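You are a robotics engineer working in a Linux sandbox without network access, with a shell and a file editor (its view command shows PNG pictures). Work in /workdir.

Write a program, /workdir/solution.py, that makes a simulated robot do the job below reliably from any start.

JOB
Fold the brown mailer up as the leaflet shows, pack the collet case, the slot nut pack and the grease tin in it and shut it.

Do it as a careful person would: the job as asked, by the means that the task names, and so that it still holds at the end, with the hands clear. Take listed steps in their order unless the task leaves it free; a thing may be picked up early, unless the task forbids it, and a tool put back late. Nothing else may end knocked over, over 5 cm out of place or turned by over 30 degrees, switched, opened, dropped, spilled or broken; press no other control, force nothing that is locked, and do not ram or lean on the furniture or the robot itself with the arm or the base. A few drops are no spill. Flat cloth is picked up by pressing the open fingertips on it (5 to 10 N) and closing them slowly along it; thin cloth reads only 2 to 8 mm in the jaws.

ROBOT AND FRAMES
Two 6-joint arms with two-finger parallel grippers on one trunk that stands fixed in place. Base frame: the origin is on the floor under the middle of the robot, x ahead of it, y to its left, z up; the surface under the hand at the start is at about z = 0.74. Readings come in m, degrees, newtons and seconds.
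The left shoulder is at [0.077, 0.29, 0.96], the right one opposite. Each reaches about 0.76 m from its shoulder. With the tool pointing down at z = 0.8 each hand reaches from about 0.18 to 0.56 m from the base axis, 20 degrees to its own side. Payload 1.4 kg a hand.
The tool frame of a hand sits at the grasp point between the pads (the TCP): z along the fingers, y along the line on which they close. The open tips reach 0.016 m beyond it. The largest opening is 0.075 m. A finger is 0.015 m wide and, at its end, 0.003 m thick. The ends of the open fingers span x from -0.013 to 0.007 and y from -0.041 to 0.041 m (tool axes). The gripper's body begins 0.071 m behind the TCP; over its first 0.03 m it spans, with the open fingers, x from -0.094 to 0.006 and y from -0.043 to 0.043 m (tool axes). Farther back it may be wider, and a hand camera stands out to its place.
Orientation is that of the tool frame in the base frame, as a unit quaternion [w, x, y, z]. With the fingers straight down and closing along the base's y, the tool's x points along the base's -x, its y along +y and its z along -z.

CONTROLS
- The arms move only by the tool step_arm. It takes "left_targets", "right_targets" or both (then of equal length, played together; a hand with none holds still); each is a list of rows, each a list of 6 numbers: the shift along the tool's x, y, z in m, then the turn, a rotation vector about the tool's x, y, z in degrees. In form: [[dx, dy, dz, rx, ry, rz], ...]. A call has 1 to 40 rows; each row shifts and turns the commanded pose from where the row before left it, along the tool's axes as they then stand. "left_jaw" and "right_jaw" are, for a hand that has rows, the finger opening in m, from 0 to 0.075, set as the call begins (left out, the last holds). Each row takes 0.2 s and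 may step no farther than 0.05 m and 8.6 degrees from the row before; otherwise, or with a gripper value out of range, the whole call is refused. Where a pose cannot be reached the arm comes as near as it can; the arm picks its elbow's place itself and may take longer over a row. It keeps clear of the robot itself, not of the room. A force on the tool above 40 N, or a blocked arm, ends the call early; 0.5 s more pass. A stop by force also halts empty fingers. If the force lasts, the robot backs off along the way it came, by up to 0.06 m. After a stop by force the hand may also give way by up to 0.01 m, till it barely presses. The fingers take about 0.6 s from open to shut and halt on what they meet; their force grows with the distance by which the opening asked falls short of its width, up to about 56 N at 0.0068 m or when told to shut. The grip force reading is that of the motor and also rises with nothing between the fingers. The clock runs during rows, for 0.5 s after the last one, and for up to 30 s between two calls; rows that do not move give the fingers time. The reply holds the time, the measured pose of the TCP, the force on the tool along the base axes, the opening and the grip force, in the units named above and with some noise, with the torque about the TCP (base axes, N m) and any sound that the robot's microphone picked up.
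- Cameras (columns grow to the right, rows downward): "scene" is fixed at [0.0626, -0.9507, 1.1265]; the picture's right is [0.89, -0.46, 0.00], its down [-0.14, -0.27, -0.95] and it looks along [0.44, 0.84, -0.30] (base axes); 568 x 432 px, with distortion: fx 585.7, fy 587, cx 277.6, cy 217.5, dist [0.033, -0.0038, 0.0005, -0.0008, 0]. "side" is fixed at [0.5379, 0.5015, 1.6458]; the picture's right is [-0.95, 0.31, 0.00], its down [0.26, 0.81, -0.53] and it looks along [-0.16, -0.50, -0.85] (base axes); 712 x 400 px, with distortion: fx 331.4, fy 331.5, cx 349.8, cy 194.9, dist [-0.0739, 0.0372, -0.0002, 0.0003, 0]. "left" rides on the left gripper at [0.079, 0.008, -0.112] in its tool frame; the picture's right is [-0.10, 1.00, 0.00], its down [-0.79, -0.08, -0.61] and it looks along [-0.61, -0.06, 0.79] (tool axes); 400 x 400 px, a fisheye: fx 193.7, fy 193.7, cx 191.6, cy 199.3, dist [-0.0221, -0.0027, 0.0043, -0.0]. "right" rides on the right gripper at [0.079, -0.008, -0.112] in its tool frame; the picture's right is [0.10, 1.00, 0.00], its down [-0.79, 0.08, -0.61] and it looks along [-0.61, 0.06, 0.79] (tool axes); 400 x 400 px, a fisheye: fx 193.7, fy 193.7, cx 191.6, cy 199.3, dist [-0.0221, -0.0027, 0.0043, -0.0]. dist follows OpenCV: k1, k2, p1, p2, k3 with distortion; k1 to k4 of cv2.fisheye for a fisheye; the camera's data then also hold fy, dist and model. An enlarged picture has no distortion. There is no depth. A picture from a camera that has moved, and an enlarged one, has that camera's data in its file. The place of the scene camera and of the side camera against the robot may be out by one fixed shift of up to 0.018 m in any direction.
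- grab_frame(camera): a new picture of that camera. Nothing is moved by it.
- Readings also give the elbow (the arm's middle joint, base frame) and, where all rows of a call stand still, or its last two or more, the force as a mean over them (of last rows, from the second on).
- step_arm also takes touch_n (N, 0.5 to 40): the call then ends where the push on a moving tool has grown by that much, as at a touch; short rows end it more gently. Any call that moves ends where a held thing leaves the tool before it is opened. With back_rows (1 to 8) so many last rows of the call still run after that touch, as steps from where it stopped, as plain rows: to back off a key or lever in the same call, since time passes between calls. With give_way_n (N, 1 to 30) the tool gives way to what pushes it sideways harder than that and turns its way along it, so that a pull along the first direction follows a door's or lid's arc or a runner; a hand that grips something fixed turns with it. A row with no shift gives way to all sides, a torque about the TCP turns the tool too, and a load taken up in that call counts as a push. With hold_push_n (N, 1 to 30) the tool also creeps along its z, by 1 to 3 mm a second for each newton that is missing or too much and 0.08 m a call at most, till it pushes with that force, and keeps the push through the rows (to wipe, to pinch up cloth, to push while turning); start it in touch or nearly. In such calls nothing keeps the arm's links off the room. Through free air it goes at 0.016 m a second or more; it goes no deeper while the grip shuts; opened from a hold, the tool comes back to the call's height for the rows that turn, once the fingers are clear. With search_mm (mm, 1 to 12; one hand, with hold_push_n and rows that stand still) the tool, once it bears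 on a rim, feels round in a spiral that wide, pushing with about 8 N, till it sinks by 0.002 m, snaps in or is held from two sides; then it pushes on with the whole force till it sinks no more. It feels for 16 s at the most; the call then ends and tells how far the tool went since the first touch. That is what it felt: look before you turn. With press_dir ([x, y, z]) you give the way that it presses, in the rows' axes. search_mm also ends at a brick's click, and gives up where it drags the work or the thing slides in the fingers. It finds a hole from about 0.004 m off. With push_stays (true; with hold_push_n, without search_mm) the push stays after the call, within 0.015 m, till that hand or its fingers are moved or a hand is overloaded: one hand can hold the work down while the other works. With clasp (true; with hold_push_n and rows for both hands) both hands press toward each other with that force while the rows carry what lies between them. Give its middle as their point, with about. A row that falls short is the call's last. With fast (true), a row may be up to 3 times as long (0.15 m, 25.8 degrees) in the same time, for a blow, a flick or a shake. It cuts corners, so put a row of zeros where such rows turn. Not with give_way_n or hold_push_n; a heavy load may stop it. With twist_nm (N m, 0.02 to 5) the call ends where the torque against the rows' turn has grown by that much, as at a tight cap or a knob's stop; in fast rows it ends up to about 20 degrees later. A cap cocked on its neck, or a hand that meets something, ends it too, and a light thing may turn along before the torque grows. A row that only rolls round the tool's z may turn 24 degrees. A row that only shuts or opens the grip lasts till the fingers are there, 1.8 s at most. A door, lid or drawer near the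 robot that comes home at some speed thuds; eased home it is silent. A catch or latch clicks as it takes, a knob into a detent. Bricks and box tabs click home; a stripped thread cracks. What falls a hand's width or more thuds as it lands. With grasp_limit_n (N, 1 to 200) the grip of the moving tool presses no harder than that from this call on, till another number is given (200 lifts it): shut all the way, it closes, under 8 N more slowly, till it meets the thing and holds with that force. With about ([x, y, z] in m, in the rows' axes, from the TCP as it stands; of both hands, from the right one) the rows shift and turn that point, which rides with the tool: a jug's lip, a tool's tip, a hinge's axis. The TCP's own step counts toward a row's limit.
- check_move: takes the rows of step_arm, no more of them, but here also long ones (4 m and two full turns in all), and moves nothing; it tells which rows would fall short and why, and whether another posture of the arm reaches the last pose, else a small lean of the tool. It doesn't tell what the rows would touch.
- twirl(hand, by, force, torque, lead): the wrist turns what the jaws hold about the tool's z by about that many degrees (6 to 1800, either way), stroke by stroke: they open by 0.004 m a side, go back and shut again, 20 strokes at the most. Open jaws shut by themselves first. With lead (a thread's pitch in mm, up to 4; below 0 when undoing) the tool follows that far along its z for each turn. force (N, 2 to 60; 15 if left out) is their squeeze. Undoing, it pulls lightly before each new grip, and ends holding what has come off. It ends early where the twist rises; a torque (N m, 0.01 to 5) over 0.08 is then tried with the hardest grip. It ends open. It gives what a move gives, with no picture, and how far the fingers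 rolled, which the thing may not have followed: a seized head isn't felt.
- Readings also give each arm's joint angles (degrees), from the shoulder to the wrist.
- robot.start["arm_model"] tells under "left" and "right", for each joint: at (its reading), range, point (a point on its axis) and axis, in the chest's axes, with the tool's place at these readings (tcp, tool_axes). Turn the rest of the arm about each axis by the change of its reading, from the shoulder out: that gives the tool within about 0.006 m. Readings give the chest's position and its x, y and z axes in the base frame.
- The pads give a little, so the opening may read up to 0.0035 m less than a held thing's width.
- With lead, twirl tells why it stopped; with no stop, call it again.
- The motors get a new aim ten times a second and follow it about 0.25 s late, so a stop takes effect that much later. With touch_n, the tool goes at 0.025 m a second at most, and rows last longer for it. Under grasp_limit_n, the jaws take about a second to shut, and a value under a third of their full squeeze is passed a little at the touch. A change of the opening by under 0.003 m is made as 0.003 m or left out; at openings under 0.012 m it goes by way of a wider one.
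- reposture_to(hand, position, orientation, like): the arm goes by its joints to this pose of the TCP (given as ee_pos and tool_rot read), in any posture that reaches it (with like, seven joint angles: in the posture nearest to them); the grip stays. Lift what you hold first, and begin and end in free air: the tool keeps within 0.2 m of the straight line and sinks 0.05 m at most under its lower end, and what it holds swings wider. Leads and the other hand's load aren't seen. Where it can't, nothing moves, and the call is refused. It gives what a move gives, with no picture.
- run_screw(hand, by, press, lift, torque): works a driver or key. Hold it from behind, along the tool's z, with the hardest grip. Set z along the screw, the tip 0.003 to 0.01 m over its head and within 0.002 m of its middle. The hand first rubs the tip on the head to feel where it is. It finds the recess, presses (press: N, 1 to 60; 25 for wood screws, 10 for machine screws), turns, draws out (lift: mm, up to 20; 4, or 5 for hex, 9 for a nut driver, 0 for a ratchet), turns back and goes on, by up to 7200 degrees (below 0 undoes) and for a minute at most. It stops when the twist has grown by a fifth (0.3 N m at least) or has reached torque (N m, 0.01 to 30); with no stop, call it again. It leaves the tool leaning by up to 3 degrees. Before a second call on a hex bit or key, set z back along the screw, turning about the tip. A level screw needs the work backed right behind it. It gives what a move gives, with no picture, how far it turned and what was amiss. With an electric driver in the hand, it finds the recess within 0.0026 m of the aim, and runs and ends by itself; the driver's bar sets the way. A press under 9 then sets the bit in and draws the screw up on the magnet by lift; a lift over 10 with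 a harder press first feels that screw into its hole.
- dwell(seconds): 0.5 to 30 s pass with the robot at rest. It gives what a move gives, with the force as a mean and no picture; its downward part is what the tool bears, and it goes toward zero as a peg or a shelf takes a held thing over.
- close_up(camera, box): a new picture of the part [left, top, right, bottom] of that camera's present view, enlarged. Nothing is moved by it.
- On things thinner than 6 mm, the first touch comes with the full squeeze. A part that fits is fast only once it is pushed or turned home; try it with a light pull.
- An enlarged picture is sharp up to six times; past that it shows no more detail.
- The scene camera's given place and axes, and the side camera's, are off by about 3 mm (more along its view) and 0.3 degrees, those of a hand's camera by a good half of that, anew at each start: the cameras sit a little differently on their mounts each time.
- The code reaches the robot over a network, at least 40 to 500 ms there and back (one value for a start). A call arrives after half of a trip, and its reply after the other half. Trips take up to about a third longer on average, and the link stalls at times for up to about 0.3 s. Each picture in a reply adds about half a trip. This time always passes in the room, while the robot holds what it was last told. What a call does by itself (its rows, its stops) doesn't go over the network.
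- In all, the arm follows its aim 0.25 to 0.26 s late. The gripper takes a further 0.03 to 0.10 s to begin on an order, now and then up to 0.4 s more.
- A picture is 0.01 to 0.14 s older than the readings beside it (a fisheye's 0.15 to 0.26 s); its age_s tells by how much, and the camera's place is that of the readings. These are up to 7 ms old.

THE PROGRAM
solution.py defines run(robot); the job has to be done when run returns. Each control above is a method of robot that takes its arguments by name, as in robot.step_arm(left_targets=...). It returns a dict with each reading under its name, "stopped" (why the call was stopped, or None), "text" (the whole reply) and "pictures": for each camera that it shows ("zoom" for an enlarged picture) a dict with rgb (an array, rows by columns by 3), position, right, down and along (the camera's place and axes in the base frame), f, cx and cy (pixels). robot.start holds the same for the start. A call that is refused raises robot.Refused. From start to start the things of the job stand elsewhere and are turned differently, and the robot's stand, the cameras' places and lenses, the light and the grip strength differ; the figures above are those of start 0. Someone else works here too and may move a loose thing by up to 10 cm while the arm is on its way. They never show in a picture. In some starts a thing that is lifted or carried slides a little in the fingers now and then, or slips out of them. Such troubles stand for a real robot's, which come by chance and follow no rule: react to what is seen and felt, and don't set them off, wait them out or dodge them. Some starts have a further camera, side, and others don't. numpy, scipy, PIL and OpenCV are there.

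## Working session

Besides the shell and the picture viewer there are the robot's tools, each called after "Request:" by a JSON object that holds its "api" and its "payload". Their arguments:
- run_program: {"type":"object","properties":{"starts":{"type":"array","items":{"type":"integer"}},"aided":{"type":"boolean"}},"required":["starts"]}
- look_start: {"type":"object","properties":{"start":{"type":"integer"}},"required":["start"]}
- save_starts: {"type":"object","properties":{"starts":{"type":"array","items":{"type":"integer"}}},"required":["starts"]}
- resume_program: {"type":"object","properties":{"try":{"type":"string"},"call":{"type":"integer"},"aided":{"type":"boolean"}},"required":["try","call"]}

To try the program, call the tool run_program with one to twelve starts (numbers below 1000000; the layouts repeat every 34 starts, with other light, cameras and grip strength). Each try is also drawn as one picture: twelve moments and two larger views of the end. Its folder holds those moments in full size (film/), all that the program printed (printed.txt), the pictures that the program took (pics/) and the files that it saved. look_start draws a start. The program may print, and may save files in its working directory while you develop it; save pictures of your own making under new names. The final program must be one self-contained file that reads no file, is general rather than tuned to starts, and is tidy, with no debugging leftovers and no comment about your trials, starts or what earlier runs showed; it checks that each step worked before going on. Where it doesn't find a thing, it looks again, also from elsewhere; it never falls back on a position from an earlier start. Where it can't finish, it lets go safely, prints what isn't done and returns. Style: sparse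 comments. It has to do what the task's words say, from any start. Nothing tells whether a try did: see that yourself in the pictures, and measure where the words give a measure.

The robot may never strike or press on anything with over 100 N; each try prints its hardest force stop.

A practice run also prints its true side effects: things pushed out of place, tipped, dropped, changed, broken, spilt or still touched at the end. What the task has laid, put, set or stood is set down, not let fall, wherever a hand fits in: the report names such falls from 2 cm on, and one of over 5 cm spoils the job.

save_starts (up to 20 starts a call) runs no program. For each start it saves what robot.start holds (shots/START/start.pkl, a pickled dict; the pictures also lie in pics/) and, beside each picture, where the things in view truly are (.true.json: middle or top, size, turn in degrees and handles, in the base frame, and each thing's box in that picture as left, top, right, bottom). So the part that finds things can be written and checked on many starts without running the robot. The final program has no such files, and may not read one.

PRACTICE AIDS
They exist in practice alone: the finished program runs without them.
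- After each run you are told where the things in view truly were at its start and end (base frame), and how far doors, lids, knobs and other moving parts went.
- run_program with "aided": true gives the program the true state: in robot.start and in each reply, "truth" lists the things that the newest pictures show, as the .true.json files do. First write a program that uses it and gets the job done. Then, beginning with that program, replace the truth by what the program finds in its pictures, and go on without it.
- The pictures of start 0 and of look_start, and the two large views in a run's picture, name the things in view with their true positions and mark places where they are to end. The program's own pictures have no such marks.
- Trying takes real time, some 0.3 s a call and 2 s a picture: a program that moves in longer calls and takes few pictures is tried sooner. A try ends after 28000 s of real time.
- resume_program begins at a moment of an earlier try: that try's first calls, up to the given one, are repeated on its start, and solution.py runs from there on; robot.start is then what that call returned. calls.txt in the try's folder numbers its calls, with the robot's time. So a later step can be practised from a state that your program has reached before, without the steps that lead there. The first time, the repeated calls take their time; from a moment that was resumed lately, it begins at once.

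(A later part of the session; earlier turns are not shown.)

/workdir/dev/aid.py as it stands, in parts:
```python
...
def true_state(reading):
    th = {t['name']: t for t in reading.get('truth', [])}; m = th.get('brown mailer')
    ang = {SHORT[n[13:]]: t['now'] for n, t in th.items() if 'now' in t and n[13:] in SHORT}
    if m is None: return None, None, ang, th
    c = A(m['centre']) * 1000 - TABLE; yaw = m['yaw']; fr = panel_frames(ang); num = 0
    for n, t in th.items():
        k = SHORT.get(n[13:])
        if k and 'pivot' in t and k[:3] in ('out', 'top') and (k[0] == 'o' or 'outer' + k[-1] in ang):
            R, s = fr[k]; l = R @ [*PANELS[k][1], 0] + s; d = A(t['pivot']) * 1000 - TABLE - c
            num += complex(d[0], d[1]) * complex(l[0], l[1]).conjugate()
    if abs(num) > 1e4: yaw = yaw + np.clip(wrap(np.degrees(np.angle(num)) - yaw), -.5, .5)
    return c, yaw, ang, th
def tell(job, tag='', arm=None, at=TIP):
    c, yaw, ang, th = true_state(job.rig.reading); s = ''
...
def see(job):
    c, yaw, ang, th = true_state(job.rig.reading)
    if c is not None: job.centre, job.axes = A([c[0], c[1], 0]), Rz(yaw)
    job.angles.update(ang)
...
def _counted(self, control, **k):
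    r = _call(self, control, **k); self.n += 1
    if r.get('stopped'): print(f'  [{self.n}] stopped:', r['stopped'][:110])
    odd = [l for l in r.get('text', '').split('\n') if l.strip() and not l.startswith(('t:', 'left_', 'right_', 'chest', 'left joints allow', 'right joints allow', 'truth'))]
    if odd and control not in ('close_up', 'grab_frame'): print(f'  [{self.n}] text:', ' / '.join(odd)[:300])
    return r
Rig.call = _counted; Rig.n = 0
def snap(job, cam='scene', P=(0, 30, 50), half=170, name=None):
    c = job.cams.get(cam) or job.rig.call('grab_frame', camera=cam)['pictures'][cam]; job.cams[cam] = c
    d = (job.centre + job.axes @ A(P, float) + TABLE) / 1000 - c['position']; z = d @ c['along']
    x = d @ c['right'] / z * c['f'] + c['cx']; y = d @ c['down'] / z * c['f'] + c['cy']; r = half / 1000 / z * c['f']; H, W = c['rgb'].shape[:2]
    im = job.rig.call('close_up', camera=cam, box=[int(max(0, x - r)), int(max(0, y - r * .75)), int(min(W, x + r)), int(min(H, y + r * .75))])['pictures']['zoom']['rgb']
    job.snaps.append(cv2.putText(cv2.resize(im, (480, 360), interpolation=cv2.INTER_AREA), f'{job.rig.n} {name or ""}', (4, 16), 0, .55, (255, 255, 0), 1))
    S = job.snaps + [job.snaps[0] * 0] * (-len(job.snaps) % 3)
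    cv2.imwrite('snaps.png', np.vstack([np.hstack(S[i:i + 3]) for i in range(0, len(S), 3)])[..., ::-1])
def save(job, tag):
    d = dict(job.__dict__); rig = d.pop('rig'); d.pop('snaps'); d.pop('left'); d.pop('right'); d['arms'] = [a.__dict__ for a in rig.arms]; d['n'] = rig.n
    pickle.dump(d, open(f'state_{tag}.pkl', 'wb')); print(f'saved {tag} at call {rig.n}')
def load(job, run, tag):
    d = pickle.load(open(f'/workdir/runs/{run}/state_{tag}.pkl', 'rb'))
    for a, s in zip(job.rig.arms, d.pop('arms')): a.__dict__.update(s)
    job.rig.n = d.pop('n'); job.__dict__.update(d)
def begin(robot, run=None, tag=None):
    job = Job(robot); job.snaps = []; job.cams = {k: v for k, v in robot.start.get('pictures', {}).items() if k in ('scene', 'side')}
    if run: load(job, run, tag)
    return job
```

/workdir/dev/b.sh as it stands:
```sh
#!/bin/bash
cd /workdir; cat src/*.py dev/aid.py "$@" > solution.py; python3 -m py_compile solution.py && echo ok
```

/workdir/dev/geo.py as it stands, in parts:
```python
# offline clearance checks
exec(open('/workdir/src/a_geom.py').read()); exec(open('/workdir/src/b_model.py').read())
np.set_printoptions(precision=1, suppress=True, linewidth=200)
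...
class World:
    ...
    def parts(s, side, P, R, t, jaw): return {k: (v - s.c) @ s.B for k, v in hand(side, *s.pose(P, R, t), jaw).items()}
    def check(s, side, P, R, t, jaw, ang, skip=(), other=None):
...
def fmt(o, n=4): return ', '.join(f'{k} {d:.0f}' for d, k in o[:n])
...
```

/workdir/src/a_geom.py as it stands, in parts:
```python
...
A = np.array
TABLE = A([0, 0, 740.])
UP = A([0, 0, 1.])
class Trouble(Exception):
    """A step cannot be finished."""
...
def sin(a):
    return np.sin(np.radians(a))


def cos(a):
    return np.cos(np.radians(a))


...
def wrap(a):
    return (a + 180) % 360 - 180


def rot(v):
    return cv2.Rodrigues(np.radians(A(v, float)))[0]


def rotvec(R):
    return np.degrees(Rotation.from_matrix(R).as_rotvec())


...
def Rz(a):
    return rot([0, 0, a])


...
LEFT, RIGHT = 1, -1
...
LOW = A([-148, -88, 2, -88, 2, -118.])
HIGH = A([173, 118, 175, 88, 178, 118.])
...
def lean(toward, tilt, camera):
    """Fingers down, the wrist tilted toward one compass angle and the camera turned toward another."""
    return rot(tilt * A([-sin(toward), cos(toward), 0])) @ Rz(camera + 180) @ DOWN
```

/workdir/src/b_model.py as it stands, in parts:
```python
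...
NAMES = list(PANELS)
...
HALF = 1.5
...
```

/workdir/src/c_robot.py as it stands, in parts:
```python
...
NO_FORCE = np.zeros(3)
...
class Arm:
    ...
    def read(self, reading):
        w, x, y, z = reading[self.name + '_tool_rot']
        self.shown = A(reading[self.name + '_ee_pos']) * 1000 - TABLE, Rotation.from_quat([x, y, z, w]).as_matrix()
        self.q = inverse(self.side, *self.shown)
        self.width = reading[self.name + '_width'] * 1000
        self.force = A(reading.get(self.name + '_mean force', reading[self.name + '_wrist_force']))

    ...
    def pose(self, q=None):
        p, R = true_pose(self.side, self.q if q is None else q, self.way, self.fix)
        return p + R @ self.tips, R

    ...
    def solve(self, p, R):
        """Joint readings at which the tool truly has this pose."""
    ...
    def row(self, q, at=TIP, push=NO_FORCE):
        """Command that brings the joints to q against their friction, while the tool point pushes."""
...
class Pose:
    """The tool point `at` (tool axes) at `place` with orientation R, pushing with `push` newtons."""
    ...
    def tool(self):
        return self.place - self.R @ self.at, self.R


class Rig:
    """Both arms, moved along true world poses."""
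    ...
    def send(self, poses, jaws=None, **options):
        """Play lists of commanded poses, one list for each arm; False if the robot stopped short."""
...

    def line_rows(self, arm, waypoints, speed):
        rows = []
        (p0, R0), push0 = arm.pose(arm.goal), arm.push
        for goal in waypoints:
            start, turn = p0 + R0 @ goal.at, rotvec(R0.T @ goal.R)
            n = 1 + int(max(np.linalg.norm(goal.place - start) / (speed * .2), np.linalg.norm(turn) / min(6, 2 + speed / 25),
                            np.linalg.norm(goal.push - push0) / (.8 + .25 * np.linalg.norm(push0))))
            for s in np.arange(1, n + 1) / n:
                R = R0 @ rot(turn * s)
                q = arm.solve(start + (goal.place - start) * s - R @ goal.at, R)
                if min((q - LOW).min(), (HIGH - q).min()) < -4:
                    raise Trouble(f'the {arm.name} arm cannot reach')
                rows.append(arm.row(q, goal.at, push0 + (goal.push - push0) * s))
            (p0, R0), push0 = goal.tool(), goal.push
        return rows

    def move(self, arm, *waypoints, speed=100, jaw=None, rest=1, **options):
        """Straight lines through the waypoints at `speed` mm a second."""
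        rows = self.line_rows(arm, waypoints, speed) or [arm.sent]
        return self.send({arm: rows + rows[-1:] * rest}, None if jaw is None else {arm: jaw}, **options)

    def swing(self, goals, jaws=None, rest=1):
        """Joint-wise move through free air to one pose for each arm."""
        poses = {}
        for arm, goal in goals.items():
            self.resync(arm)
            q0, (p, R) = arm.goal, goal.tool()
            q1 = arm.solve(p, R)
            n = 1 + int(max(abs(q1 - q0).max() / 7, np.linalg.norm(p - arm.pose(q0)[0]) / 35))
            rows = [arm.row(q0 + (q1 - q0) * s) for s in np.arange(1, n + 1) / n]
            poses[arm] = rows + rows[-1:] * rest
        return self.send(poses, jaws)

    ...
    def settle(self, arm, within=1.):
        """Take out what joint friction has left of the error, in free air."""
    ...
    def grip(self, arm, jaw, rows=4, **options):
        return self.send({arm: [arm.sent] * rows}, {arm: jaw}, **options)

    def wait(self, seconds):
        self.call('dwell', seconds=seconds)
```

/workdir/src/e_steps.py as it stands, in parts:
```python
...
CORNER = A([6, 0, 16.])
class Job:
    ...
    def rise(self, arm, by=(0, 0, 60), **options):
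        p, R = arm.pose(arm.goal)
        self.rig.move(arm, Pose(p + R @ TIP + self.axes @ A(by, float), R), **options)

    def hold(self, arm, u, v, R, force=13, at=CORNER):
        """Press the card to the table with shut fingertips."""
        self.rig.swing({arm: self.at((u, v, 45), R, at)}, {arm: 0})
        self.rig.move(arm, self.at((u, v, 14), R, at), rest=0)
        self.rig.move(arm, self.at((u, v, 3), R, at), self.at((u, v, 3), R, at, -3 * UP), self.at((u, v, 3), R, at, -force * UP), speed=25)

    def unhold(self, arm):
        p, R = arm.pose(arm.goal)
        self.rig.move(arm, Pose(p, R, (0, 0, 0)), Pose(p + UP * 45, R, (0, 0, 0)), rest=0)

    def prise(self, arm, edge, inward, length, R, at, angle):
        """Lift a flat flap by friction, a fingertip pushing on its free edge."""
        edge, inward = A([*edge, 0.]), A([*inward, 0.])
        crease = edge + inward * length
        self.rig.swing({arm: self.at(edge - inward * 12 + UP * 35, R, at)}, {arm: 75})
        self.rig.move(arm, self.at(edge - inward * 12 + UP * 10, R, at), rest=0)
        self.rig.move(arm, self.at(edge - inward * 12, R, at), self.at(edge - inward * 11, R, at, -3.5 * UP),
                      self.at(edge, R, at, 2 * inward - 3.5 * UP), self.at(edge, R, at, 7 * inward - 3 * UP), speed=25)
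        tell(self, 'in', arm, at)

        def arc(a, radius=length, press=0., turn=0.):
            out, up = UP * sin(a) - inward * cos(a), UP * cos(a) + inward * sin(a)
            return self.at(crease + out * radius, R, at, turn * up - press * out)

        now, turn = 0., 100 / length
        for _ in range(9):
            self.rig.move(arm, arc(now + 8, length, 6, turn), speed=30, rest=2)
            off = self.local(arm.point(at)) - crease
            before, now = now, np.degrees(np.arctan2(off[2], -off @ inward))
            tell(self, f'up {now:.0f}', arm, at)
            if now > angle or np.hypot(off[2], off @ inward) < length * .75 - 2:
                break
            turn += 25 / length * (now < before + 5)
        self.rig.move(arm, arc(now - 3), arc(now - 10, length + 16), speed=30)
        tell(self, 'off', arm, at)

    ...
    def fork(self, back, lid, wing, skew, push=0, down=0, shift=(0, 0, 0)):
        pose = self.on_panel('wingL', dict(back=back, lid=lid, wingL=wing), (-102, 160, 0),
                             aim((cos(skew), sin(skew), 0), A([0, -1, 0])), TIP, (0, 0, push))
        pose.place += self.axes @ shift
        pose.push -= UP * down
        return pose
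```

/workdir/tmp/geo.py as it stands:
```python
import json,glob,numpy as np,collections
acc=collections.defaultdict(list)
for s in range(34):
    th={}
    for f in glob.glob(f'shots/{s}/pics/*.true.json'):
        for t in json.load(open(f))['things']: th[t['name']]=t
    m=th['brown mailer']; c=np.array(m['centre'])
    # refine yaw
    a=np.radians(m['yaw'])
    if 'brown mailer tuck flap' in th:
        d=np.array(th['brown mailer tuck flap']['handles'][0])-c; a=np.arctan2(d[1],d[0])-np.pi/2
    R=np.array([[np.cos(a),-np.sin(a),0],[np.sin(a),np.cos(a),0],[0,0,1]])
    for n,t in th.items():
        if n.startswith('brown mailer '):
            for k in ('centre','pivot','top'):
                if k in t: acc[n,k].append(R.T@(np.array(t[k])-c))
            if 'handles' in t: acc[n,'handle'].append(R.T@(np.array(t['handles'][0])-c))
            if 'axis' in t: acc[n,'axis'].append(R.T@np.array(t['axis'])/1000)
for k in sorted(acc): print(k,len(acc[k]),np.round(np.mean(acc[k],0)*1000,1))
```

View /workdir/runs/024_start9/snaps.png

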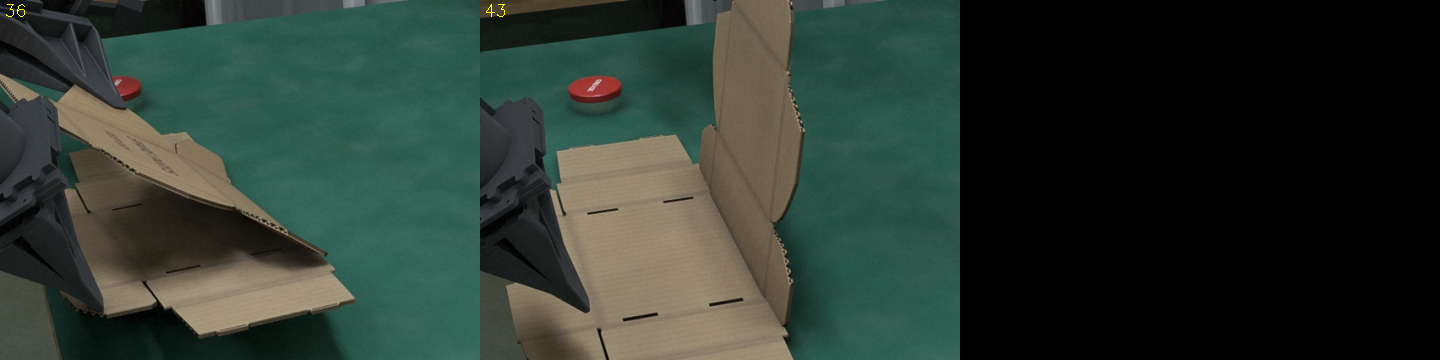

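```bash
cd /workdir; python3 - <<'E'
s=open('dev/aid.py').read()
s=s.replace("""    return c, yaw, ang, th
def tell""","""    B = Rz(yaw); loc = lambda n, k: (A(th['brown mailer ' + n][k]) * 1000 - TABLE - A([c[0], c[1], 0])) @ B
    for w, sg in (('back', 1), ('front', -1)):
        for e in ('left', 'right'):
            if w not in ang and f'brown mailer {e} {w} ear' in th:
                a = A(th[f'brown mailer {e} {w} ear']['axis']) @ B * (1 if e == 'left' else -1); ang[w] = np.degrees(np.arctan2(a[2] * sg, a[1]))
    for e in ('left', 'right'):
        if f'brown mailer {e} lid wing' in th:
            a = A(th[f'brown mailer {e} lid wing']['axis']) @ B * (1 if e == 'left' else -1); tot = np.degrees(np.arctan2(a[2], a[1]))
            if 'back' in ang and 'lid' not in ang: ang['lid'] = wrap(tot - ang['back'])
            if 'lid' in ang and 'back' not in ang: ang['back'] = wrap(tot - ang['lid'])
    return c, yaw, dict(sorted(ang.items(), key=lambda i: NAMES.index(i[0]))), th
def tell""")
open('dev/aid.py','w').write(s)
s=open('src/a_geom.py').read()
s+='''

def askew(outward, tilt, camera, dip):
    """Jaws along a compass direction and tilted that way, then dipped toward the camera."""
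    return rot(dip * A([-sin(camera), cos(camera), 0])) @ lean(outward, tilt, camera)


def fingertip(R, way, jaw):
    """Lower corner of the pad of that finger which lies toward `way`."""
    return A([6, np.sign(R[:, 1] @ way) * jaw / 2, 16])
'''
open('src/a_geom.py','w').write(s)
s=open('src/e_steps.py').read()
s=s.replace("""    def prise(self, arm, edge, inward, length, R, at, angle):
        \"\"\"Lift a flat flap by friction, a fingertip pushing on its free edge.\"\"\"
        edge, inward = A([*edge, 0.]), A([*inward, 0.])
        crease = edge + inward * length
""","""    def prise(self, arm, edge, inward, length, R, angle, moment=110, press=6):
        \"\"\"Lift a flat flap by friction, a fingertip pushing on its free edge.\"\"\"
        edge, inward = A([*edge, 0.]), A([*inward, 0.])
        crease, at = edge + inward * length, fingertip(R, -inward, 75)
""").replace("7 * inward - 3 * UP","(press + 1) * inward - 3 * UP").replace("100 / length","moment / length").replace("arc(now + 8, length, 6, turn)","arc(now + 8, length, press, turn)")
s+='''
    def raise_back(self):
        rig, L, R = self.rig, self.left, self.right
        rig.swing({L: self.at((-170, 100, 150), lean(-90, 20, -90)), R: self.at((100, 100, 150), lean(-45, 40, -90))})
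        self.hold(R, 10, 160, lean(-45, 28, -90))
        self.prise(L, (-125.8, 168), (1, 0), 44, askew(180, 15, -90, 20), 33)
        self.rise(L, (-20, 0, 20))
        first = (0, 0, 33, 10)
        rig.swing({L: self.fork(*first, shift=(-38, 0, 30))}, {L: 24})
        rig.move(L, self.fork(*first, shift=(-38, 0, 3)), speed=40)
        rig.settle(L)
        rig.move(L, self.fork(*first, shift=(0, 0, 1)), speed=40)
        rig.grip(L, 0)
        tell(self, 'shut', L)
        self.unhold(R)
        self.hold(R, 0, -15, lean(-75, 35, -8), 20)
        rig.move(L, *(self.fork(*p) for p in ((25, 3, 25, 0, 2), (60, 4, 15, -15, 2), (85, 4, 5, -23, 2),
                                              (100, 4, 0, -27, 1, 2), (106, 2, 0, -27, 0, 4))), speed=50)
        tell(self, 'up', L)
        self.unhold(R)
        self.rise(R, (240, -50, 40))
        rig.move(L, *(self.fork(*p, shift=(0, -10, 0)) for p in ((115, 2, -3, -27, 0, 4), (128, 3, -5, -27, 0, 4), (141, 4, -5, -27, 0, 5))), speed=50)
        tell(self, 'over', L)
        rig.wait(8)
        rig.move(L, *(self.fork(*p, shift=(0, -10, 0)) for p in ((120, 0, -5, -27, 0, 2), (100, 0, -3, -27, 0, 1), (88, -2, 0, -27))), speed=50)
        rig.grip(L, 30)
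        rig.move(L, self.fork(88, -2, 0, -27, shift=(-60, -10, 25)))
        tell(self, 'out', L)

    def sweep(self, arm, crease, inward, radius, camera, dip, steps, jaw=26):
        """Slide a finger under a prised flap and push it round; a step is (angle, tilt of the hand, push)."""
        crease, inward = A([*crease, HALF]), A([*inward, 0.])
        outward = np.degrees(np.arctan2(-inward[1], -inward[0]))

        def arc(a, tilt, push=0., radius=radius, lift=0.):
            out, up = UP * sin(a) - inward * cos(a), UP * cos(a) + inward * sin(a)
            R = askew(outward, tilt, camera, dip)
            return self.at(crease + out * radius - up * HALF + UP * lift, R, fingertip(R, -inward, jaw), up * push)

        tilt = steps[0][1]
        self.rig.swing({arm: arc(0, tilt, 0, radius + 32, 35)}, {arm: jaw})
        self.rig.move(arm, arc(0, tilt, 0, radius + 32, 10), rest=0)
        low = arc(0, tilt, 0, radius + 30, 2)
        self.rig.move(arm, low, speed=25)
        self.rig.settle(arm)
        tell(self, 'low', arm, low.at)
        self.rig.move(arm, arc(0, tilt, 0, radius, 2), speed=40)
        tell(self, 'under', arm, low.at)
        for step in steps:
            self.rig.move(arm, arc(*step), speed=40)
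            tell(self, f'{step}', arm, low.at)
        return arc
'''
open('src/e_steps.py','w').write(s)
E
cat > dev/x1.py <<'E'
def run(robot):
    job = begin(robot); rig = job.rig; L, R = rig.arms; see(job)
    for a in rig.arms: a.fix = pickle.load(open('/workdir/tmp/fix9.pkl', 'rb'))[a.name]
    job.raise_back(); see(job)
    rig.swing({L: job.at((-150, -60, 150), lean(180, 30, 180)), R: job.at((120, -10, 100), lean(0, 40, 0))})
    save(job, 'b')
    job.hold(R, 35, 5, lean(0, 38, 0), 22); tell(job, 'hold', R, CORNER); see(job)
    job.prise(L, (-35, -106.6), (0, 1), 53, askew(-90, 15, 180, 30), 33, 230, 8); snap(job)
    job.rise(L, (0, -10, 20))
    arc = job.sweep(L, (-35, -54), (0, 1), 40, 180, 30, [(20, 40, 4), (45, 40, 5), (70, 25, 5), (95, 10, 5), (120, 0, 6), (140, 0, 8)]); snap(job)
    rig.wait(8); tell(job, 'waited')
    rig.move(L, arc(120, 0, 2), arc(100, 0, 1), arc(75, 0), speed=40); job.rise(L, (-30, -10, 60)); tell(job, 'done'); snap(job)
    save(job, 'c')
E
dev/b.sh dev/x1.py
cat > tmp/g1.py <<'E'
exec(open('/workdir/dev/geo.py').read())
for xc in (340,440):
    w=World(xc,40); hold=w.parts(RIGHT,(35,5,3),lean(0,38,0),A([6,0,16]),0)
    print('hold',fmt(w.check(RIGHT,(35,5,3),lean(0,38,0),A([6,0,16]),0,dict(back=83,front=140),['tip'])))
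    R=askew(-90,15,180,30); print('prise',fmt(w.check(LEFT,(-35,-107,0),R,fingertip(R,[0,-1,0],75),75,dict(back=83),['tip'],hold),5))
    for a,t in ((0,40),(45,40),(70,25),(95,10),(120,0),(140,0)):
        R=askew(-90,t,180,30); P=(-35,-54-40*cos(a)-1.5*sin(a),1.5+40*sin(a)-1.5*cos(a))
        print(a,fmt(w.check(LEFT,P,R,fingertip(R,[0,-1,0],26),26,dict(back=83,front=max(a,12)),['tip'],hold),6))
E
python3 tmp/g1.py
```

```text
ok
hold fp-front 3, arm-tuck 6, fm-base 7, fp-base 7
prise fp-other 2, fm-front 6, fm-table 7, body-other 13, fp-base 22
0 fm-front -1, body-plate 0, fm-table 3, fp-front 12, joint 13, fp-table 21
45 fm-front -1, body-plate 7, joint 14, fp-front 21, fm-table 32, cam-plate 35
70 fm-front -0, fp-other 15, fp-front 20, joint 21, body-other 31, fp-front earL 42
95 fp-other 2, fm-front 2, body-other 18, fp-front 19, fm-other 23, joint 34
120 fp-other 1, fm-other 3, fm-front 4, body-other 10, fp-front 17, arm-tuck 23
140 fp-other 3, body-other 4, fm-other 5, fm-front 6, arm-tuck 9, fp-front 14
hold arm-tuck 1, fp-front 3, fm-base 7, fp-base 7
prise fp-other 2, fm-front 6, fm-table 7, body-other 13, fp-base 22
0 fm-front -1, fm-table 3, fp-front 12, fp-table 21, joint 24, fp-base 30
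45 fm-front -1, fp-front 21, joint 26, fm-table 32, fp-front earL 42, fm-front earL 44
70 fm-front -0, fp-other 15, fp-front 20, body-other 31, joint 38, fp-front earL 42
95 fp-other 2, fm-front 2, body-other 18, fp-front 19, fm-other 23, fm-front earL 41
120 fp-other 1, fm-other 3, fm-front 4, body-other 10, arm-tuck 13, fp-front 17
140 fp-other 3, arm-tuck 4, body-other 4, fm-other 5, fm-front 6, fp-front 14
```

```bash
cd /workdir; cat >> dev/geo.py <<'E'
def soft(o, T=3): return -np.log(sum(np.exp(-min(d, 60) / T) for d, _ in o)) * T
def climb(score, x0, scale, n=200, seed=0):
    rng = np.random.default_rng(seed); x = A(x0, float); best, bo = score(x)
    for i in range(n):
        t = x + rng.normal(size=len(x)) * A(scale) * rng.choice([.3, 1, 2]) * (rng.random(len(x)) < .6); s, o = score(t)
        if s > best: x, best, bo = t, s, o
    return x.round(), fmt(sorted(bo), 7)
CORNER = A([6, 0, 16.])
E
cat > tmp/g1.py <<'E'
exec(open('/workdir/dev/geo.py').read())
def score(x):
    hu,hv,ht,hl,hc,pu,dip=x; o=[]
    for xc in (345,440):
        w=World(xc,40); H=lean(ht,hl,hc); hold=w.parts(RIGHT,(hu,hv,3),H,CORNER,0)
        o+=[(d,'H'+k) for d,k in w.check(RIGHT,(hu,hv,3),H,CORNER,0,dict(back=83,front=140),['tip',('f','base'),('fp','table'),('fm','table')])[:3]]
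        R=askew(-90,15,180,dip); o+=[(d-10*('other' in k),'P'+k) for d,k in w.check(LEFT,(pu,-107,0),R,fingertip(R,[0,-1,0],75),75,dict(back=83),['tip',('f','front'),('fp','table'),('fm','table')],hold)[:3]]
        for a,t in ((0,35),(95,10),(140,0)):
            R=askew(-90,t,180,dip); P=(pu,-54-40*cos(a)-1.5*sin(a),1.5+40*sin(a)-1.5*cos(a))
            o+=[(d-10*('other' in k),f'{a}'+k) for d,k in w.check(LEFT,P,R,fingertip(R,[0,-1,0],26),26,dict(back=83,front=max(a,12)),['tip',('f','front'),('fp','table'),('fm','table')],hold)[:3]]
    return soft(o)-.1*(hu-pu)-.3*max(0,dip-40)-.3*max(0,hl-42),o
print(climb(score,[45,8,-10,40,0,-55,38],[6,4,10,4,15,6,4],150))
E
time python3 tmp/g1.py
```

```text
(array([ 41.,   8.,   3.,  43.,  -2., -43.,  38.]), '0body-plate 0, Hbody-wingR 6, Hbody-wingR 6, Hbody-lid 6, Hbody-lid 6, Hbody-back 6, Hbody-back 6')
real	0m22.833s
user	0m22.997s
sys	0m0.036s
```

```bash
cd /workdir; cat > dev/x1.py <<'E'
def run(robot):
    job = begin(robot); rig = job.rig; L, R = rig.arms; see(job)
    for a in rig.arms: a.fix = pickle.load(open('/workdir/tmp/fix9.pkl', 'rb'))[a.name]
    job.raise_back(); see(job)
    rig.swing({L: job.at((-150, -60, 150), lean(180, 30, 180)), R: job.at((120, -10, 100), lean(0, 40, 0))})
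    save(job, 'b')
    job.hold(R, 42, 6, lean(-4, 42, -3), 22); tell(job, 'hold', R, CORNER); see(job)
    job.prise(L, (-45, -106.6), (0, 1), 53, askew(-90, 15, 180, 38), 33, 230, 8); snap(job)
    job.rise(L, (0, -10, 20))
    arc = job.sweep(L, (-45, -54), (0, 1), 40, 180, 38, [(20, 35, 4), (45, 35, 5), (70, 25, 5), (95, 10, 5), (120, 0, 6), (140, 0, 8)]); snap(job)
    rig.wait(8); tell(job, 'waited')
    rig.move(L, arc(120, 0, 2), arc(100, 0, 1), arc(75, 0), speed=40); job.rise(L, (-30, -10, 60)); tell(job, 'done'); snap(job)
    save(job, 'c')
E
dev/b.sh dev/x1.py
```

```text
ok
```

Request:
{"api": "run_program", "payload": {"starts": [9], "aided": true}}

```text
start 9: the program ran to its end; ended at 138 s after 62 calls; force stops 0; side effects: mailer is still touched; picture: runs/025_start9/film.png
truly, at the start (base frame, m): brown mailer middle [0.358, 0.008, 0.741], turned -91.0 degrees; collet case middle [0.331, -0.247, 0.75], turned 106.0 degrees; brown mailer inside top [0.362, 0.008, 0.743], turned -91.0 degrees; slot nut pack middle [0.457, -0.354, 0.751], turned -76.0 degrees; grease tin middle [0.347, 0.286, 0.749], turned -118.0 degrees; brown mailer right inner wall middle [0.354, -0.171, 0.741], turned to 0.0 degrees (shut 90.0, open 0.0); brown mailer right wall top middle [0.354, -0.142, 0.741], turned to 0.0 degrees (shut 90.0, open 0.0); brown mailer left front ear middle [0.281, 0.123, 0.741], turned to -0.0 degrees (shut 90.0, open 0.0); brown mailer left outer wall middle [0.361, 0.128, 0.741], turned to -0.0 degrees (shut 90.0, open 0.0); brown mailer left wall top middle [0.361, 0.158, 0.741], turned to 0.0 degrees (shut 90.0, open 0.0); brown mailer right outer wall middle [0.355, -0.112, 0.741], turned to -0.0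 degrees (shut 90.0, open 0.0); brown mailer left inner wall middle [0.362, 0.187, 0.741], turned to 0.0 degrees (shut 90.0, open 0.0); brown mailer front wall middle [0.278, 0.01, 0.741], turned to 0.0 degrees (shut 90.0, open 0.0); brown mailer right front ear middle [0.276, -0.104, 0.741], turned to -0.0 degrees (shut 90.0, open 0.0); brown mailer right back ear middle [0.434, -0.107, 0.741], turned to 0.0 degrees (shut 90.0, open 0.0); brown mailer left back ear middle [0.44, 0.12, 0.741], turned to 0.0 degrees (shut 90.0, open 0.0)
truly, at the end (base frame, m): brown mailer middle [0.34, 0.0, 0.741], turned -94.0 degrees; collet case middle [0.331, -0.247, 0.75], turned 106.0 degrees; brown mailer inside top [0.344, 0.0, 0.743], turned -94.0 degrees; slot nut pack middle [0.457, -0.354, 0.751], turned -76.0 degrees; grease tin middle [0.347, 0.286, 0.749], turned -118.0 degrees; brown mailer right outer wall middle [0.332, -0.119, 0.742], turned to 0.2 degrees (shut 90.0, open 0.0); brown mailer back wall middle [0.399, -0.004, 0.768], turned to 79.6 degrees (shut 90.0, open 0.0); brown mailer front wall middle [0.26, 0.006, 0.741], turned to -0.0 degrees (shut 90.0, open 0.0); brown mailer right back ear middle [0.391, -0.117, 0.766], turned to -1.2 degrees (shut 90.0, open 0.0); brown mailer left front ear middle [0.269, 0.119, 0.742], turned to 0.9 degrees (shut 90.0, open 0.0); brown mailer right wall top middle [0.33, -0.149, 0.742], turned to 0.1 degrees (shut 90.0, open 0.0); brown mailer right front ear middle [0.253, -0.107, 0.742], turned to 0.2 degrees (shut 90.0, open 0.0); brown mailer lid middle [0.412, -0.005, 0.845], turned to 1.0 degrees (shut 90.0, open 0.0); brown mailer right lid wing middle [0.405, -0.105, 0.846], turned to 0.1 degrees (shut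 90.0, open 0.0); brown mailer right inner wall middle [0.328, -0.178, 0.742], turned to 0.0 degrees (shut 90.0, open 0.0); brown mailer left outer wall middle [0.348, 0.12, 0.742], turned to 0.4 degrees (shut 90.0, open 0.0)
truly, parts that move: brown mailer right inner wall turns from 90 (shut) to 0 (open) degrees: 0 at the start, 0 to 0.1 on the way, 0 at the end; brown mailer right wall top turns from 90 (shut) to 0 (open) degrees: 0 at the start, 0 to 0.1 on the way, 0.1 at the end; brown mailer left front ear turns from 90 (shut) to 0 (open) degrees: -0 at the start, -0 to 1 on the way, 0.9 at the end; brown mailer left outer wall turns from 90 (shut) to 0 (open) degrees: -0 at the start, -0 to 0.6 on the way, 0.4 at the end; brown mailer left wall top turns from 90 (shut) to 0 (open) degrees: 0 at the start, 0 to 0 on the way, 0 at the end; brown mailer right outer wall turns from 90 (shut) to 0 (open) degrees: -0 at the start, -0 to 0.2 on the way, 0.2 at the end; brown mailer left inner wall turns from 90 (shut) to 0 (open) degrees: 0 at the start, 0 to 0 on the way, 0 at the end; brown mailer front wall turns from 90 (shut) to 0 (open) degrees: 0 at the start, -0.1 to 0.3 on the way, -0 at the end
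eet the robot's body; short by 0.035 m and 4.0 degrees) / stops so far: 1
[50] low at [ -39.6 -104.1   33. ] F [ 0.6 -0.8 -0.8] w25.6 | 340,0 y-93.9 t0 back=80
  [51] text: left hand out of reach, approached as far as the arm can: row 1 (row 1: the arm would meet the robot's body; short by 0.033 m and 5.0 degrees) / stops so far: 1
[51] under at [ -39.7 -104.2   32.9] F [-0.6  0.8  0.6] w25.6 | 340,0 y-93.9 t0 back=80
  [52] text: left hand out of reach, approached as far as the arm can: row 1 (row 1: the arm would meet the robot's body; short by 0.024 m and 6.0 degrees) / stops so far: 1
[52] (20, 35, 4) at [ -38.6 -105.6   32.8] F [ 0.3 -0.4 -0.5] w25.6 | 340,0 y-94.0 t0 back=80
  [53] text: left hand out of reach, approached as far as the arm can: row 1 (row 1: the arm would meet the robot's body; short by 0.023 m and 6.0 degrees) / stops so far: 1
[53] (45, 35, 5) at [ -38.6 -105.7   32.8] F [ 0.  -0.6  0.5] w25.6 | 340,0 y-94.0 t0 back=80
  [54] text: left hand out of reach, approached as far as the arm can: row 1 (row 1: the arm would meet the robot's body; short by 0.012 m and 5.0 degrees) / stops so far: 1
[54] (70, 25, 5) at [ -38.8 -105.2   33. ] F [-1.  -1.  -0.9] w25.6 | 340,0 y-94.0 t0 back=80
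  [55] text: left hand out of reach, approached as far as the arm can: row 1 (row 1: the arm would meet the robot's body; short by 0.009 m and 3.0 degrees) / stops so far: 1
[55] (95, 10, 5) at [ -38.8 -105.3   33. ] F [ 0.5 -0.5  0.3] w25.6 | 340,0 y-94.0 t0 back=80
  [56] text: left hand out of reach, approached as far as the arm can: row 1 (row 1: the arm would meet the robot's body; short by 0.012 m and 2.0 degrees) / stops so far: 1
[56] (120, 0, 6) at [ -38.8 -105.3   33. ] F [-0.1  0.8  0.3] w25.6 | 340,0 y-94.0 t0 back=80
  [57] text: left hand out of reach, approached as far as the arm can: row 1 (row 1: the arm would meet the robot's body; short by 0.022 m and 1.0 degrees) / stops so far: 1
[57] (140, 0, 8) at [ -38.9 -105.4   32.9] F [-0.1  0.2 -0.9] w25.6 | 340,0 y-94.0 t0 back=80
  [59] text: stops so far: 1
[59] waited | 340,0 y-94.0 t0 back=80
  [60] text: left hand out of reach, approached as far as the arm can: row 1 (row 1: the arm would meet the robot's body; short by 0.012 m and 2.0 degrees) / stops so far: 1
  [61] text: left hand out of reach, approached as far as the arm can: row 1 (row 1: the arm would meet the robot's body; short by 0.031 m and 4.0 degrees) / stops so far: 1
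[61] done | 340,0 y-94.0 t0 back=80
saved c at call 62
```

```bash
cd /workdir; head -40 runs/025_start9/printed.txt | cut -c1-230 | grep -v 'text: stops so far'
```

```text
[7] in at [-122.2  163.5   -0.3] F [ 7.1  1.9 -3.4] w75.0 | 358,8 y-91.2 t0 
[8] up 5 at [-122.4  164.3    3.8] F [5.3 1.1 1.2] w75.0 | 358,8 y-91.2 t0 wingL=4
[9] up 10 at [-121.9  164.3    7. ] F [5.8 0.4 1.2] w75.0 | 358,8 y-91.2 t0 wingL=8
[10] up 16 at [-120.9  164.1   11.1] F [6.2 0.6 1.7] w75.0 | 358,8 y-91.2 t0 wingL=14
[11] up 21 at [-120.   164.2   14.4] F [5.7 1.1 1. ] w75.0 | 358,8 y-91.2 t0 wingL=18
[12] up 24 at [-118.9  164.4   16.4] F [6.3 1.3 0.5] w75.0 | 358,8 y-91.2 t0 wingL=21
[13] up 31 at [-116.8  164.4   20.6] F [ 7.3  1.3 -0.2] w75.0 | 358,8 y-91.2 t0 wingL=27
[14] up 40 at [-113.6  164.1   26.4] F [ 6.6  1.3 -1.3] w75.0 | 358,8 y-91.2 t0 wingL=36
[15] off at [-134.6  166.8   26.5] F [-0.2 -1.4  0.8] w75.0 | 358,8 y-91.2 t0 wingL=14
[22] shut at [-103.   162.2   13. ] F [ 1.6 -0.6 -0.5] w2.2 | 358,8 y-91.2 t0 wingL=32
[27] up at [-110.    25.9   97.2] F [ 2.1 -3.8 -1.6] w2.2 | 358,6 y-91.5 t0 back=103 lid=5 wingL=2
[30] over at [-107.   -37.    64.4] F [ 0.8 -1.3 -3.9] w2.2 | 348,3 y-90.7 t0 back=137 lid=8 beL=-2 wingL=-4
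[34] out at [-162.8   49.5  132.3] F [-0.   1.  -0.1] w30.0 | 340,0 y-93.7 t0 back=80 wingL=3
saved b at call 35
[38] hold at [50.  -0.2 -4.1] F [ -2.2   1.6 -24. ] w0.0 | 340,0 y-93.9 t0 back=80 wingL=3
[41] in at [ -56.2 -103.5   -5.7] F [ 3.2  9.4 -3.2] w75.0 | 340,0 y-93.7 t0 back=80
  [42] stopped: stopped in row 4 (left hand): the arm was blocked (hand on something outside); the commanded pose is now the m
[42] up -1 at [ -58.8 -114.2   -0.7] F [2.5 7.9 3.7] w74.5 | 340,0 y-93.9 t0 back=80
[43] up 114 at [-14.5 -25.9  61.6] F [-0.4  0.2  0.8] w74.5 | 340,0 y-93.9 t0 back=80 wingL=3
[44] off at [-44.  -27.2  75.6] F [ 0.2 -0.6  1.1] w74.5 | 340,0 y-93.9 t0 back=80 wingL=3
  [48] text: left hand out of reach, approached as far as the arm can: row 5 (row 5: the arm would meet the robot's body; short by 0.008 m and 1.0 degrees) / stops so far: 1
  [49] text: left hand out of reach, approached as far as the arm can: row 1 (row 1: the arm would meet the robot's body; short by 0.011 m and 1.0 degrees) / stops so far: 1
  [50] text: left hand out of reach, approached as far as the arm can: row 1 (row 1: the arm would meet the robot's body; short by 0.035 m and 4.0 degrees) / stops so far: 1
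[50] low at [ -39.6 -104.1   33. ] F [ 0.6 -0.8 -0.8] w25.6 | 340,0 y-93.9 t0 back=80
  [51] text: left hand out of reach, approached as far as the arm can: row 1 (row 1: the arm would meet the robot's body; short by 0.033 m and 5.0 degrees) / stops so far: 1
[51] under at [ -39.7 -104.2   32.9] F [-0.6  0.8  0.6] w25.6 | 340,0 y-93.9 t0 back=80
  [52] text: left hand out of reach, approached as far as the arm can: row 1 (row 1: the arm would meet the robot's body; short by 0.024 m and 6.0 degrees) / stops so far: 1
[52] (20, 35, 4) at [ -38.6 -105.6   32.8] F [ 0.3 -0.4 -0.5] w25.6 | 340,0 y-94.0 t0 back=80
  [53] text: left hand out of reach, approached as far as the arm can: row 1 (row 1: the arm would meet the robot's body; short by 0.023 m and 6.0 degrees) / stops so far: 1
[53] (45, 35, 5) at [ -38.6 -105.7   32.8] F [ 0.  -0.6  0.5] w25.6 | 340,0 y-94.0 t0 back=80
  [54] text: left hand out of reach, approached as far as the arm can: row 1 (row 1: the arm would meet the robot's body; short by 0.012 m and 5.0 degrees) / stops so far: 1
[54] (70, 25, 5) at [ -38.8 -105.2   33. ] F [-1.  -1.  -0.9] w25.6 | 340,0 y-94.0 t0 back=80
  [55] text: left hand out of reach, approached as far as the arm can: row 1 (row 1: the arm would meet the robot's body; short by 0.009 m and 3.0 degrees) / stops so far: 1
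[55] (95, 10, 5) at [ -38.8 -105.3   33. ] F [ 0.5 -0.5  0.3] w25.6 | 340,0 y-94.0 t0 back=80
  [56] text: left hand out of reach, approached as far as the arm can: row 1 (row 1: the arm would meet the robot's body; short by 0.012 m and 2.0 degrees) / stops so far: 1
```

View /workdir/runs/025_start9/snaps.png

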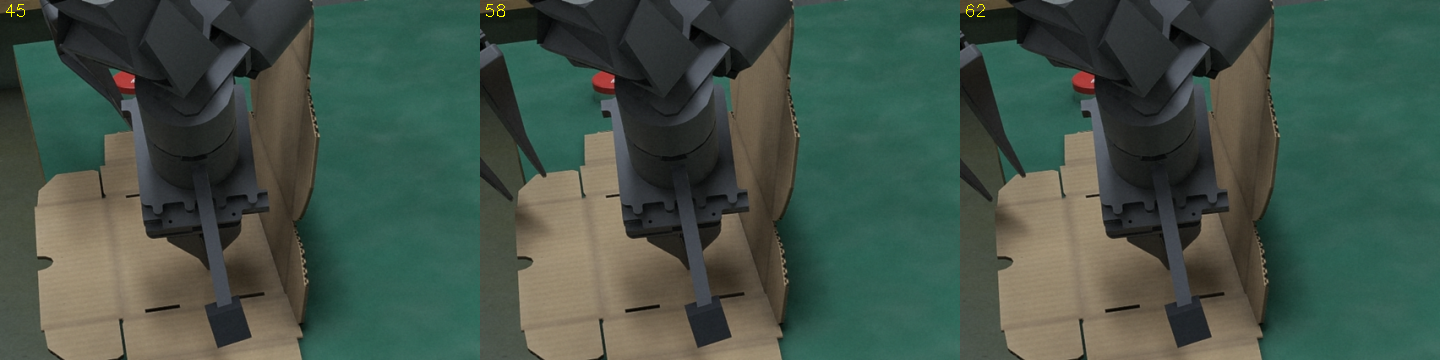

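```bash
cd /workdir; python3 - <<'E'
s=open('src/c_robot.py').read()
old=s[s.index("    def line_rows"):s.index("    def swing")]
new='''    def lines(self, paths, speed=100, jaws=None, rest=1, **options):
        """Straight lines through each arm's waypoints, in step, at `speed` mm a second."""
        rows = {arm: [] for arm in paths}
        last = {arm: (*arm.pose(arm.goal), arm.push) for arm in paths}
        for goals in zip(*paths.values()):
            legs, n = {}, 1
            for arm, goal in zip(paths, goals):
                p0, R0, push0 = last[arm]
                start, turn = p0 + R0 @ goal.at, rotvec(R0.T @ goal.R)
                legs[arm], last[arm] = (goal, start, R0, turn, push0), (*goal.tool(), goal.push)
                n = max(n, 1 + int(max(np.linalg.norm(goal.place - start) / (speed * .2),
                                       np.linalg.norm(turn) / min(6, 2 + speed / 25),
                                       np.linalg.norm(goal.push - push0) / (.8 + .25 * np.linalg.norm(push0)))))
            for arm, (goal, start, R0, turn, push0) in legs.items():
                for s in np.arange(1, n + 1) / n:
                    R = R0 @ rot(turn * s)
                    q = arm.solve(start + (goal.place - start) * s - R @ goal.at, R)
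                    if min((q - LOW).min(), (HIGH - q).min()) < -4:
                        raise Trouble(f'the {arm.name} arm cannot reach')
                    rows[arm].append(arm.row(q, goal.at, push0 + (goal.push - push0) * s))
        return self.send({arm: seq + seq[-1:] * rest for arm, seq in rows.items()}, jaws, **options)

    def move(self, arm, *waypoints, jaw=None, **options):
        return self.lines({arm: waypoints}, jaws=None if jaw is None else {arm: jaw}, **options)

'''
s=s.replace(old,new); open('src/c_robot.py','w').write(s)
s=open('src/e_steps.py').read()
s+='''
    def drag(self, spots, path, force=5):
        """Both hands press on spots (u, v) of the mailer and slide it along a path of (x, y, yaw)."""
        def hands(centre, axes, height, push):
            poses = {}
            for arm, spot in zip(self.rig.arms, spots):
                way = 100 * arm.side
                poses[arm] = Pose(centre + axes @ [*spot, height], lean(way, 25, way), CORNER, push)
            return poses

        def through(*stages, **options):
            return self.rig.lines({arm: [stage[arm] for stage in stages] for arm in self.rig.arms}, **options)

        here = self.centre, self.axes
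        self.rig.swing(hands(*here, 45, NO_FORCE), {arm: 0 for arm in self.rig.arms})
        through(hands(*here, 14, NO_FORCE), rest=0)
        through(hands(*here, 3, NO_FORCE), hands(*here, 3, -force * UP), speed=25)
        stages = []
        for x, y, yaw in path:
            step = A([x, y, 0]) - here[0]
            here = A([x, y, 0.]), Rz(yaw)
            stages.append(hands(*here, 3, force * (.3 * step / (np.linalg.norm(step) + 2) - UP)))
        through(*stages, hands(*here, 3, -force * UP), speed=60, rest=2)
        through(hands(*here, 3, NO_FORCE), hands(*here, 45, NO_FORCE))
        self.centre, self.axes = here
'''
open('src/e_steps.py','w').write(s)
s=open('dev/aid.py').read().replace("'truth'))]","'truth', 'stops so far'))]").replace("""    if odd and control not in ('close_up', 'grab_frame'): print(f'  [{self.n}] text:', ' / '.join(odd)[:300])
""","""    if odd and control not in ('close_up', 'grab_frame') and not r.get('stopped'): print(f'  [{self.n}] text:', ' / '.join(odd).replace('out of reach, approached as far as the arm can', 'short')[:200])
    self.bad += bool(r.get('stopped') or 'out of reach' in r.get('text', ''))
    if self.bad > 2: raise SystemExit
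""").replace("Rig.n = 0","Rig.n = 0; Rig.bad = 0")
open('dev/aid.py','w').write(s)
E
cat > dev/x2.py <<'E'
def run(robot):
    job = begin(robot, '025_start9', 'b'); rig = job.rig; L, R = rig.arms
    job.drag([(-110, -10), (110, -10)], [(370, 25, -92), (400, 50, -90)]); tell(job, 'dragged'); see(job)
    job.hold(R, 42, 6, lean(-4, 42, -3), 22); tell(job, 'hold', R, CORNER); see(job)
    save(job, 'b')
    job.prise(L, (-45, -106.6), (0, 1), 53, askew(-90, 15, 180, 38), 33, 230, 8); snap(job, 'side')
    job.rise(L, (0, -10, 20))
    arc = job.sweep(L, (-45, -54), (0, 1), 40, 180, 38, [(20, 35, 4), (45, 35, 5), (70, 25, 5), (95, 10, 5), (120, 0, 6), (140, 0, 8)]); snap(job, 'side')
    rig.wait(8); tell(job, 'waited')
    rig.move(L, arc(120, 0, 2), arc(100, 0, 1), arc(75, 0), speed=40); job.rise(L, (-30, -10, 60)); tell(job, 'done'); snap(job, 'side')
    save(job, 'c')
E
dev/b.sh dev/x2.py
```

```text
ok
```

Request:
{"api": "resume_program", "payload": {"try": "025_start9", "call": 35, "aided": true}}

```text
start 9: the program ran to its end; ended at 130 s after 19 calls; force stops 0; side effects: mailer is still touched; picture: runs/026_start9/film.png
truly, at the start (base frame, m): brown mailer middle [0.358, 0.008, 0.741], turned -91.0 degrees; collet case middle [0.331, -0.247, 0.75], turned 106.0 degrees; brown mailer inside top [0.362, 0.008, 0.743], turned -91.0 degrees; slot nut pack middle [0.457, -0.354, 0.751], turned -76.0 degrees; grease tin middle [0.347, 0.286, 0.749], turned -118.0 degrees; brown mailer right inner wall middle [0.354, -0.171, 0.741], turned to 0.0 degrees (shut 90.0, open 0.0); brown mailer right wall top middle [0.354, -0.142, 0.741], turned to 0.0 degrees (shut 90.0, open 0.0); brown mailer left front ear middle [0.281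, 0.123, 0.741], turned to -0.0 degrees (shut 90.0, open 0.0); brown mailer left outer wall middle [0.361, 0.128, 0.741], turned to -0.0 degrees (shut 90.0, open 0.0); brown mailer left wall top middle [0.361, 0.158, 0.741], turned to 0.0 degrees (shut 90.0, open 0.0); brown mailer right outer wall middle [0.355, -0.112, 0.741], turned to -0.0 degrees (shut 90.0, open 0.0); brown mailer left inner wall middle [0.362, 0.187, 0.741], turned to 0.0 degrees (shut 90.0, open 0.0); brown mailer front wall middle [0.278, 0.01, 0.741], turned to 0.0 degrees (shut 90.0, open 0.0); brown mailer right front ear middle [0.276, -0.104, 0.741], turned to -0.0 degrees (shut 90.0, open 0.0); brown mailer right back ear middle [0.434, -0.107, 0.741], turned to 0.0 degrees (shut 90.0, open 0.0); brown mailer left back ear middle [0.44, 0.12, 0.741], turned to 0.0 degrees (shut 90.0, open 0.0)
truly, at the end (base frame, m): brown mailer middle [0.345, 0.005, 0.741], turned -94.0 degrees; collet case middle [0.331, -0.247, 0.75], turned 106.0 degrees; brown mailer inside top [0.349, 0.004, 0.743], turned -94.0 degrees; slot nut pack middle [0.457, -0.354, 0.751], turned -76.0 degrees; grease tin middle [0.347, 0.286, 0.749], turned -118.0 degrees; brown mailer front wall middle [0.265, 0.011, 0.741], turned to -0.0 degrees (shut 90.0, open 0.0); brown mailer right outer wall middle [0.336, -0.115, 0.742], turned to 0.0 degrees (shut 90.0, open 0.0); brown mailer back wall middle [0.409, 0.0, 0.766], turned to 68.9 degrees (shut 90.0, open 0.0); brown mailer left front ear middle [0.275, 0.124, 0.742], turned to 0.9 degrees (shut 90.0, open 0.0); brown mailer right back ear middle [0.4, -0.113, 0.765], turned to -1.3 degrees (shut 90.0, open 0.0); brown mailer right wall top middle [0.334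, -0.145, 0.742], turned to 0.6 degrees (shut 90.0, open 0.0); brown mailer right front ear middle [0.258, -0.103, 0.742], turned to 0.2 degrees (shut 90.0, open 0.0); brown mailer lid middle [0.437, -0.002, 0.84], turned to -0.2 degrees (shut 90.0, open 0.0); brown mailer right lid wing middle [0.43, -0.103, 0.841], turned to 0.1 degrees (shut 90.0, open 0.0); brown mailer right inner wall middle [0.332, -0.174, 0.742], turned to 0.0 degrees (shut 90.0, open 0.0); brown mailer left outer wall middle [0.354, 0.124, 0.742], turned to 0.0 degrees (shut 90.0, open 0.0)
truly, parts that move: brown mailer right inner wall turns from 90 (shut) to 0 (open) degrees: 0 at the start, 0 to 0.1 on the way, 0 at the end; brown mailer right wall top turns from 90 (shut) to 0 (open) degrees: 0 at the start, 0 to 0.7 on the way, 0.6 at the end; brown mailer left front ear turns from 90 (shut) to 0 (open) degrees: -0 at the start, -0 to 1 on the way, 0.9 at the end; brown mailer left outer wall turns from 90 (shut) to 0 (open) degrees: -0 at the start, -0.1 to 0.6 on the way, 0 at the end; brown mailer left wall top turns from 90 (shut) to 0 (open) degrees: 0 at the start, 0 to 0.2 on the way, 0 at the end; brown mailer right outer wall turns from 90 (shut) to 0 (open) degrees: -0 at the start, -0.1 to 0.2 on the way, 0 at the end; brown mailer left inner wall turns from 90 (shut) to 0 (open) degrees: 0 at the start, 0 to 0.1 on the way, 0.1 at the end; brown mailer front wall turns from 90 (shut) to 0 (open) degrees: 0 at the start, -0.4 to 0.4 on the way, -0 at the end
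[40] dragged | 345,4 y-93.9 t0 back=69 wingL=3
[43] hold at [48.8 -0.5 -4.1] F [ -0.3   0.5 -21.3] w0.0 | 345,4 y-93.9 t0 back=69 wingL=3
saved b at call 43
[46] in at [ -53.6 -103.2   -5.4] F [ 0.8  8.2 -0.8] w75.0 | 345,4 y-93.9 t0 back=69
  [47] stopped: stopped in row 4 (left hand): the arm was blocked (hand on something outside); the commanded pose is now the m
[47] up 1 at [ -55.4 -112.3    1.2] F [2.9 7.4 3.8] w75.0 | 345,5 y-94.3 t0 back=69
[48] up 115 at [-17.6 -26.1  59.9] F [0.1 0.2 1.1] w75.0 | 345,5 y-94.3 t0 back=69 wingL=3
[49] off at [-44.4 -27.7  74.3] F [-1.1  0.2  0.4] w75.0 | 345,5 y-94.3 t0 back=69 wingL=3
  [53] text: left hand short: row 5 (row 5: the arm would meet the robot's body; short by 0.004 m and 1.0 degrees)
  [54] text: left hand short: row 1 (row 1: the arm would meet the robot's body; short by 0.015 m and 2.0 degrees)
```

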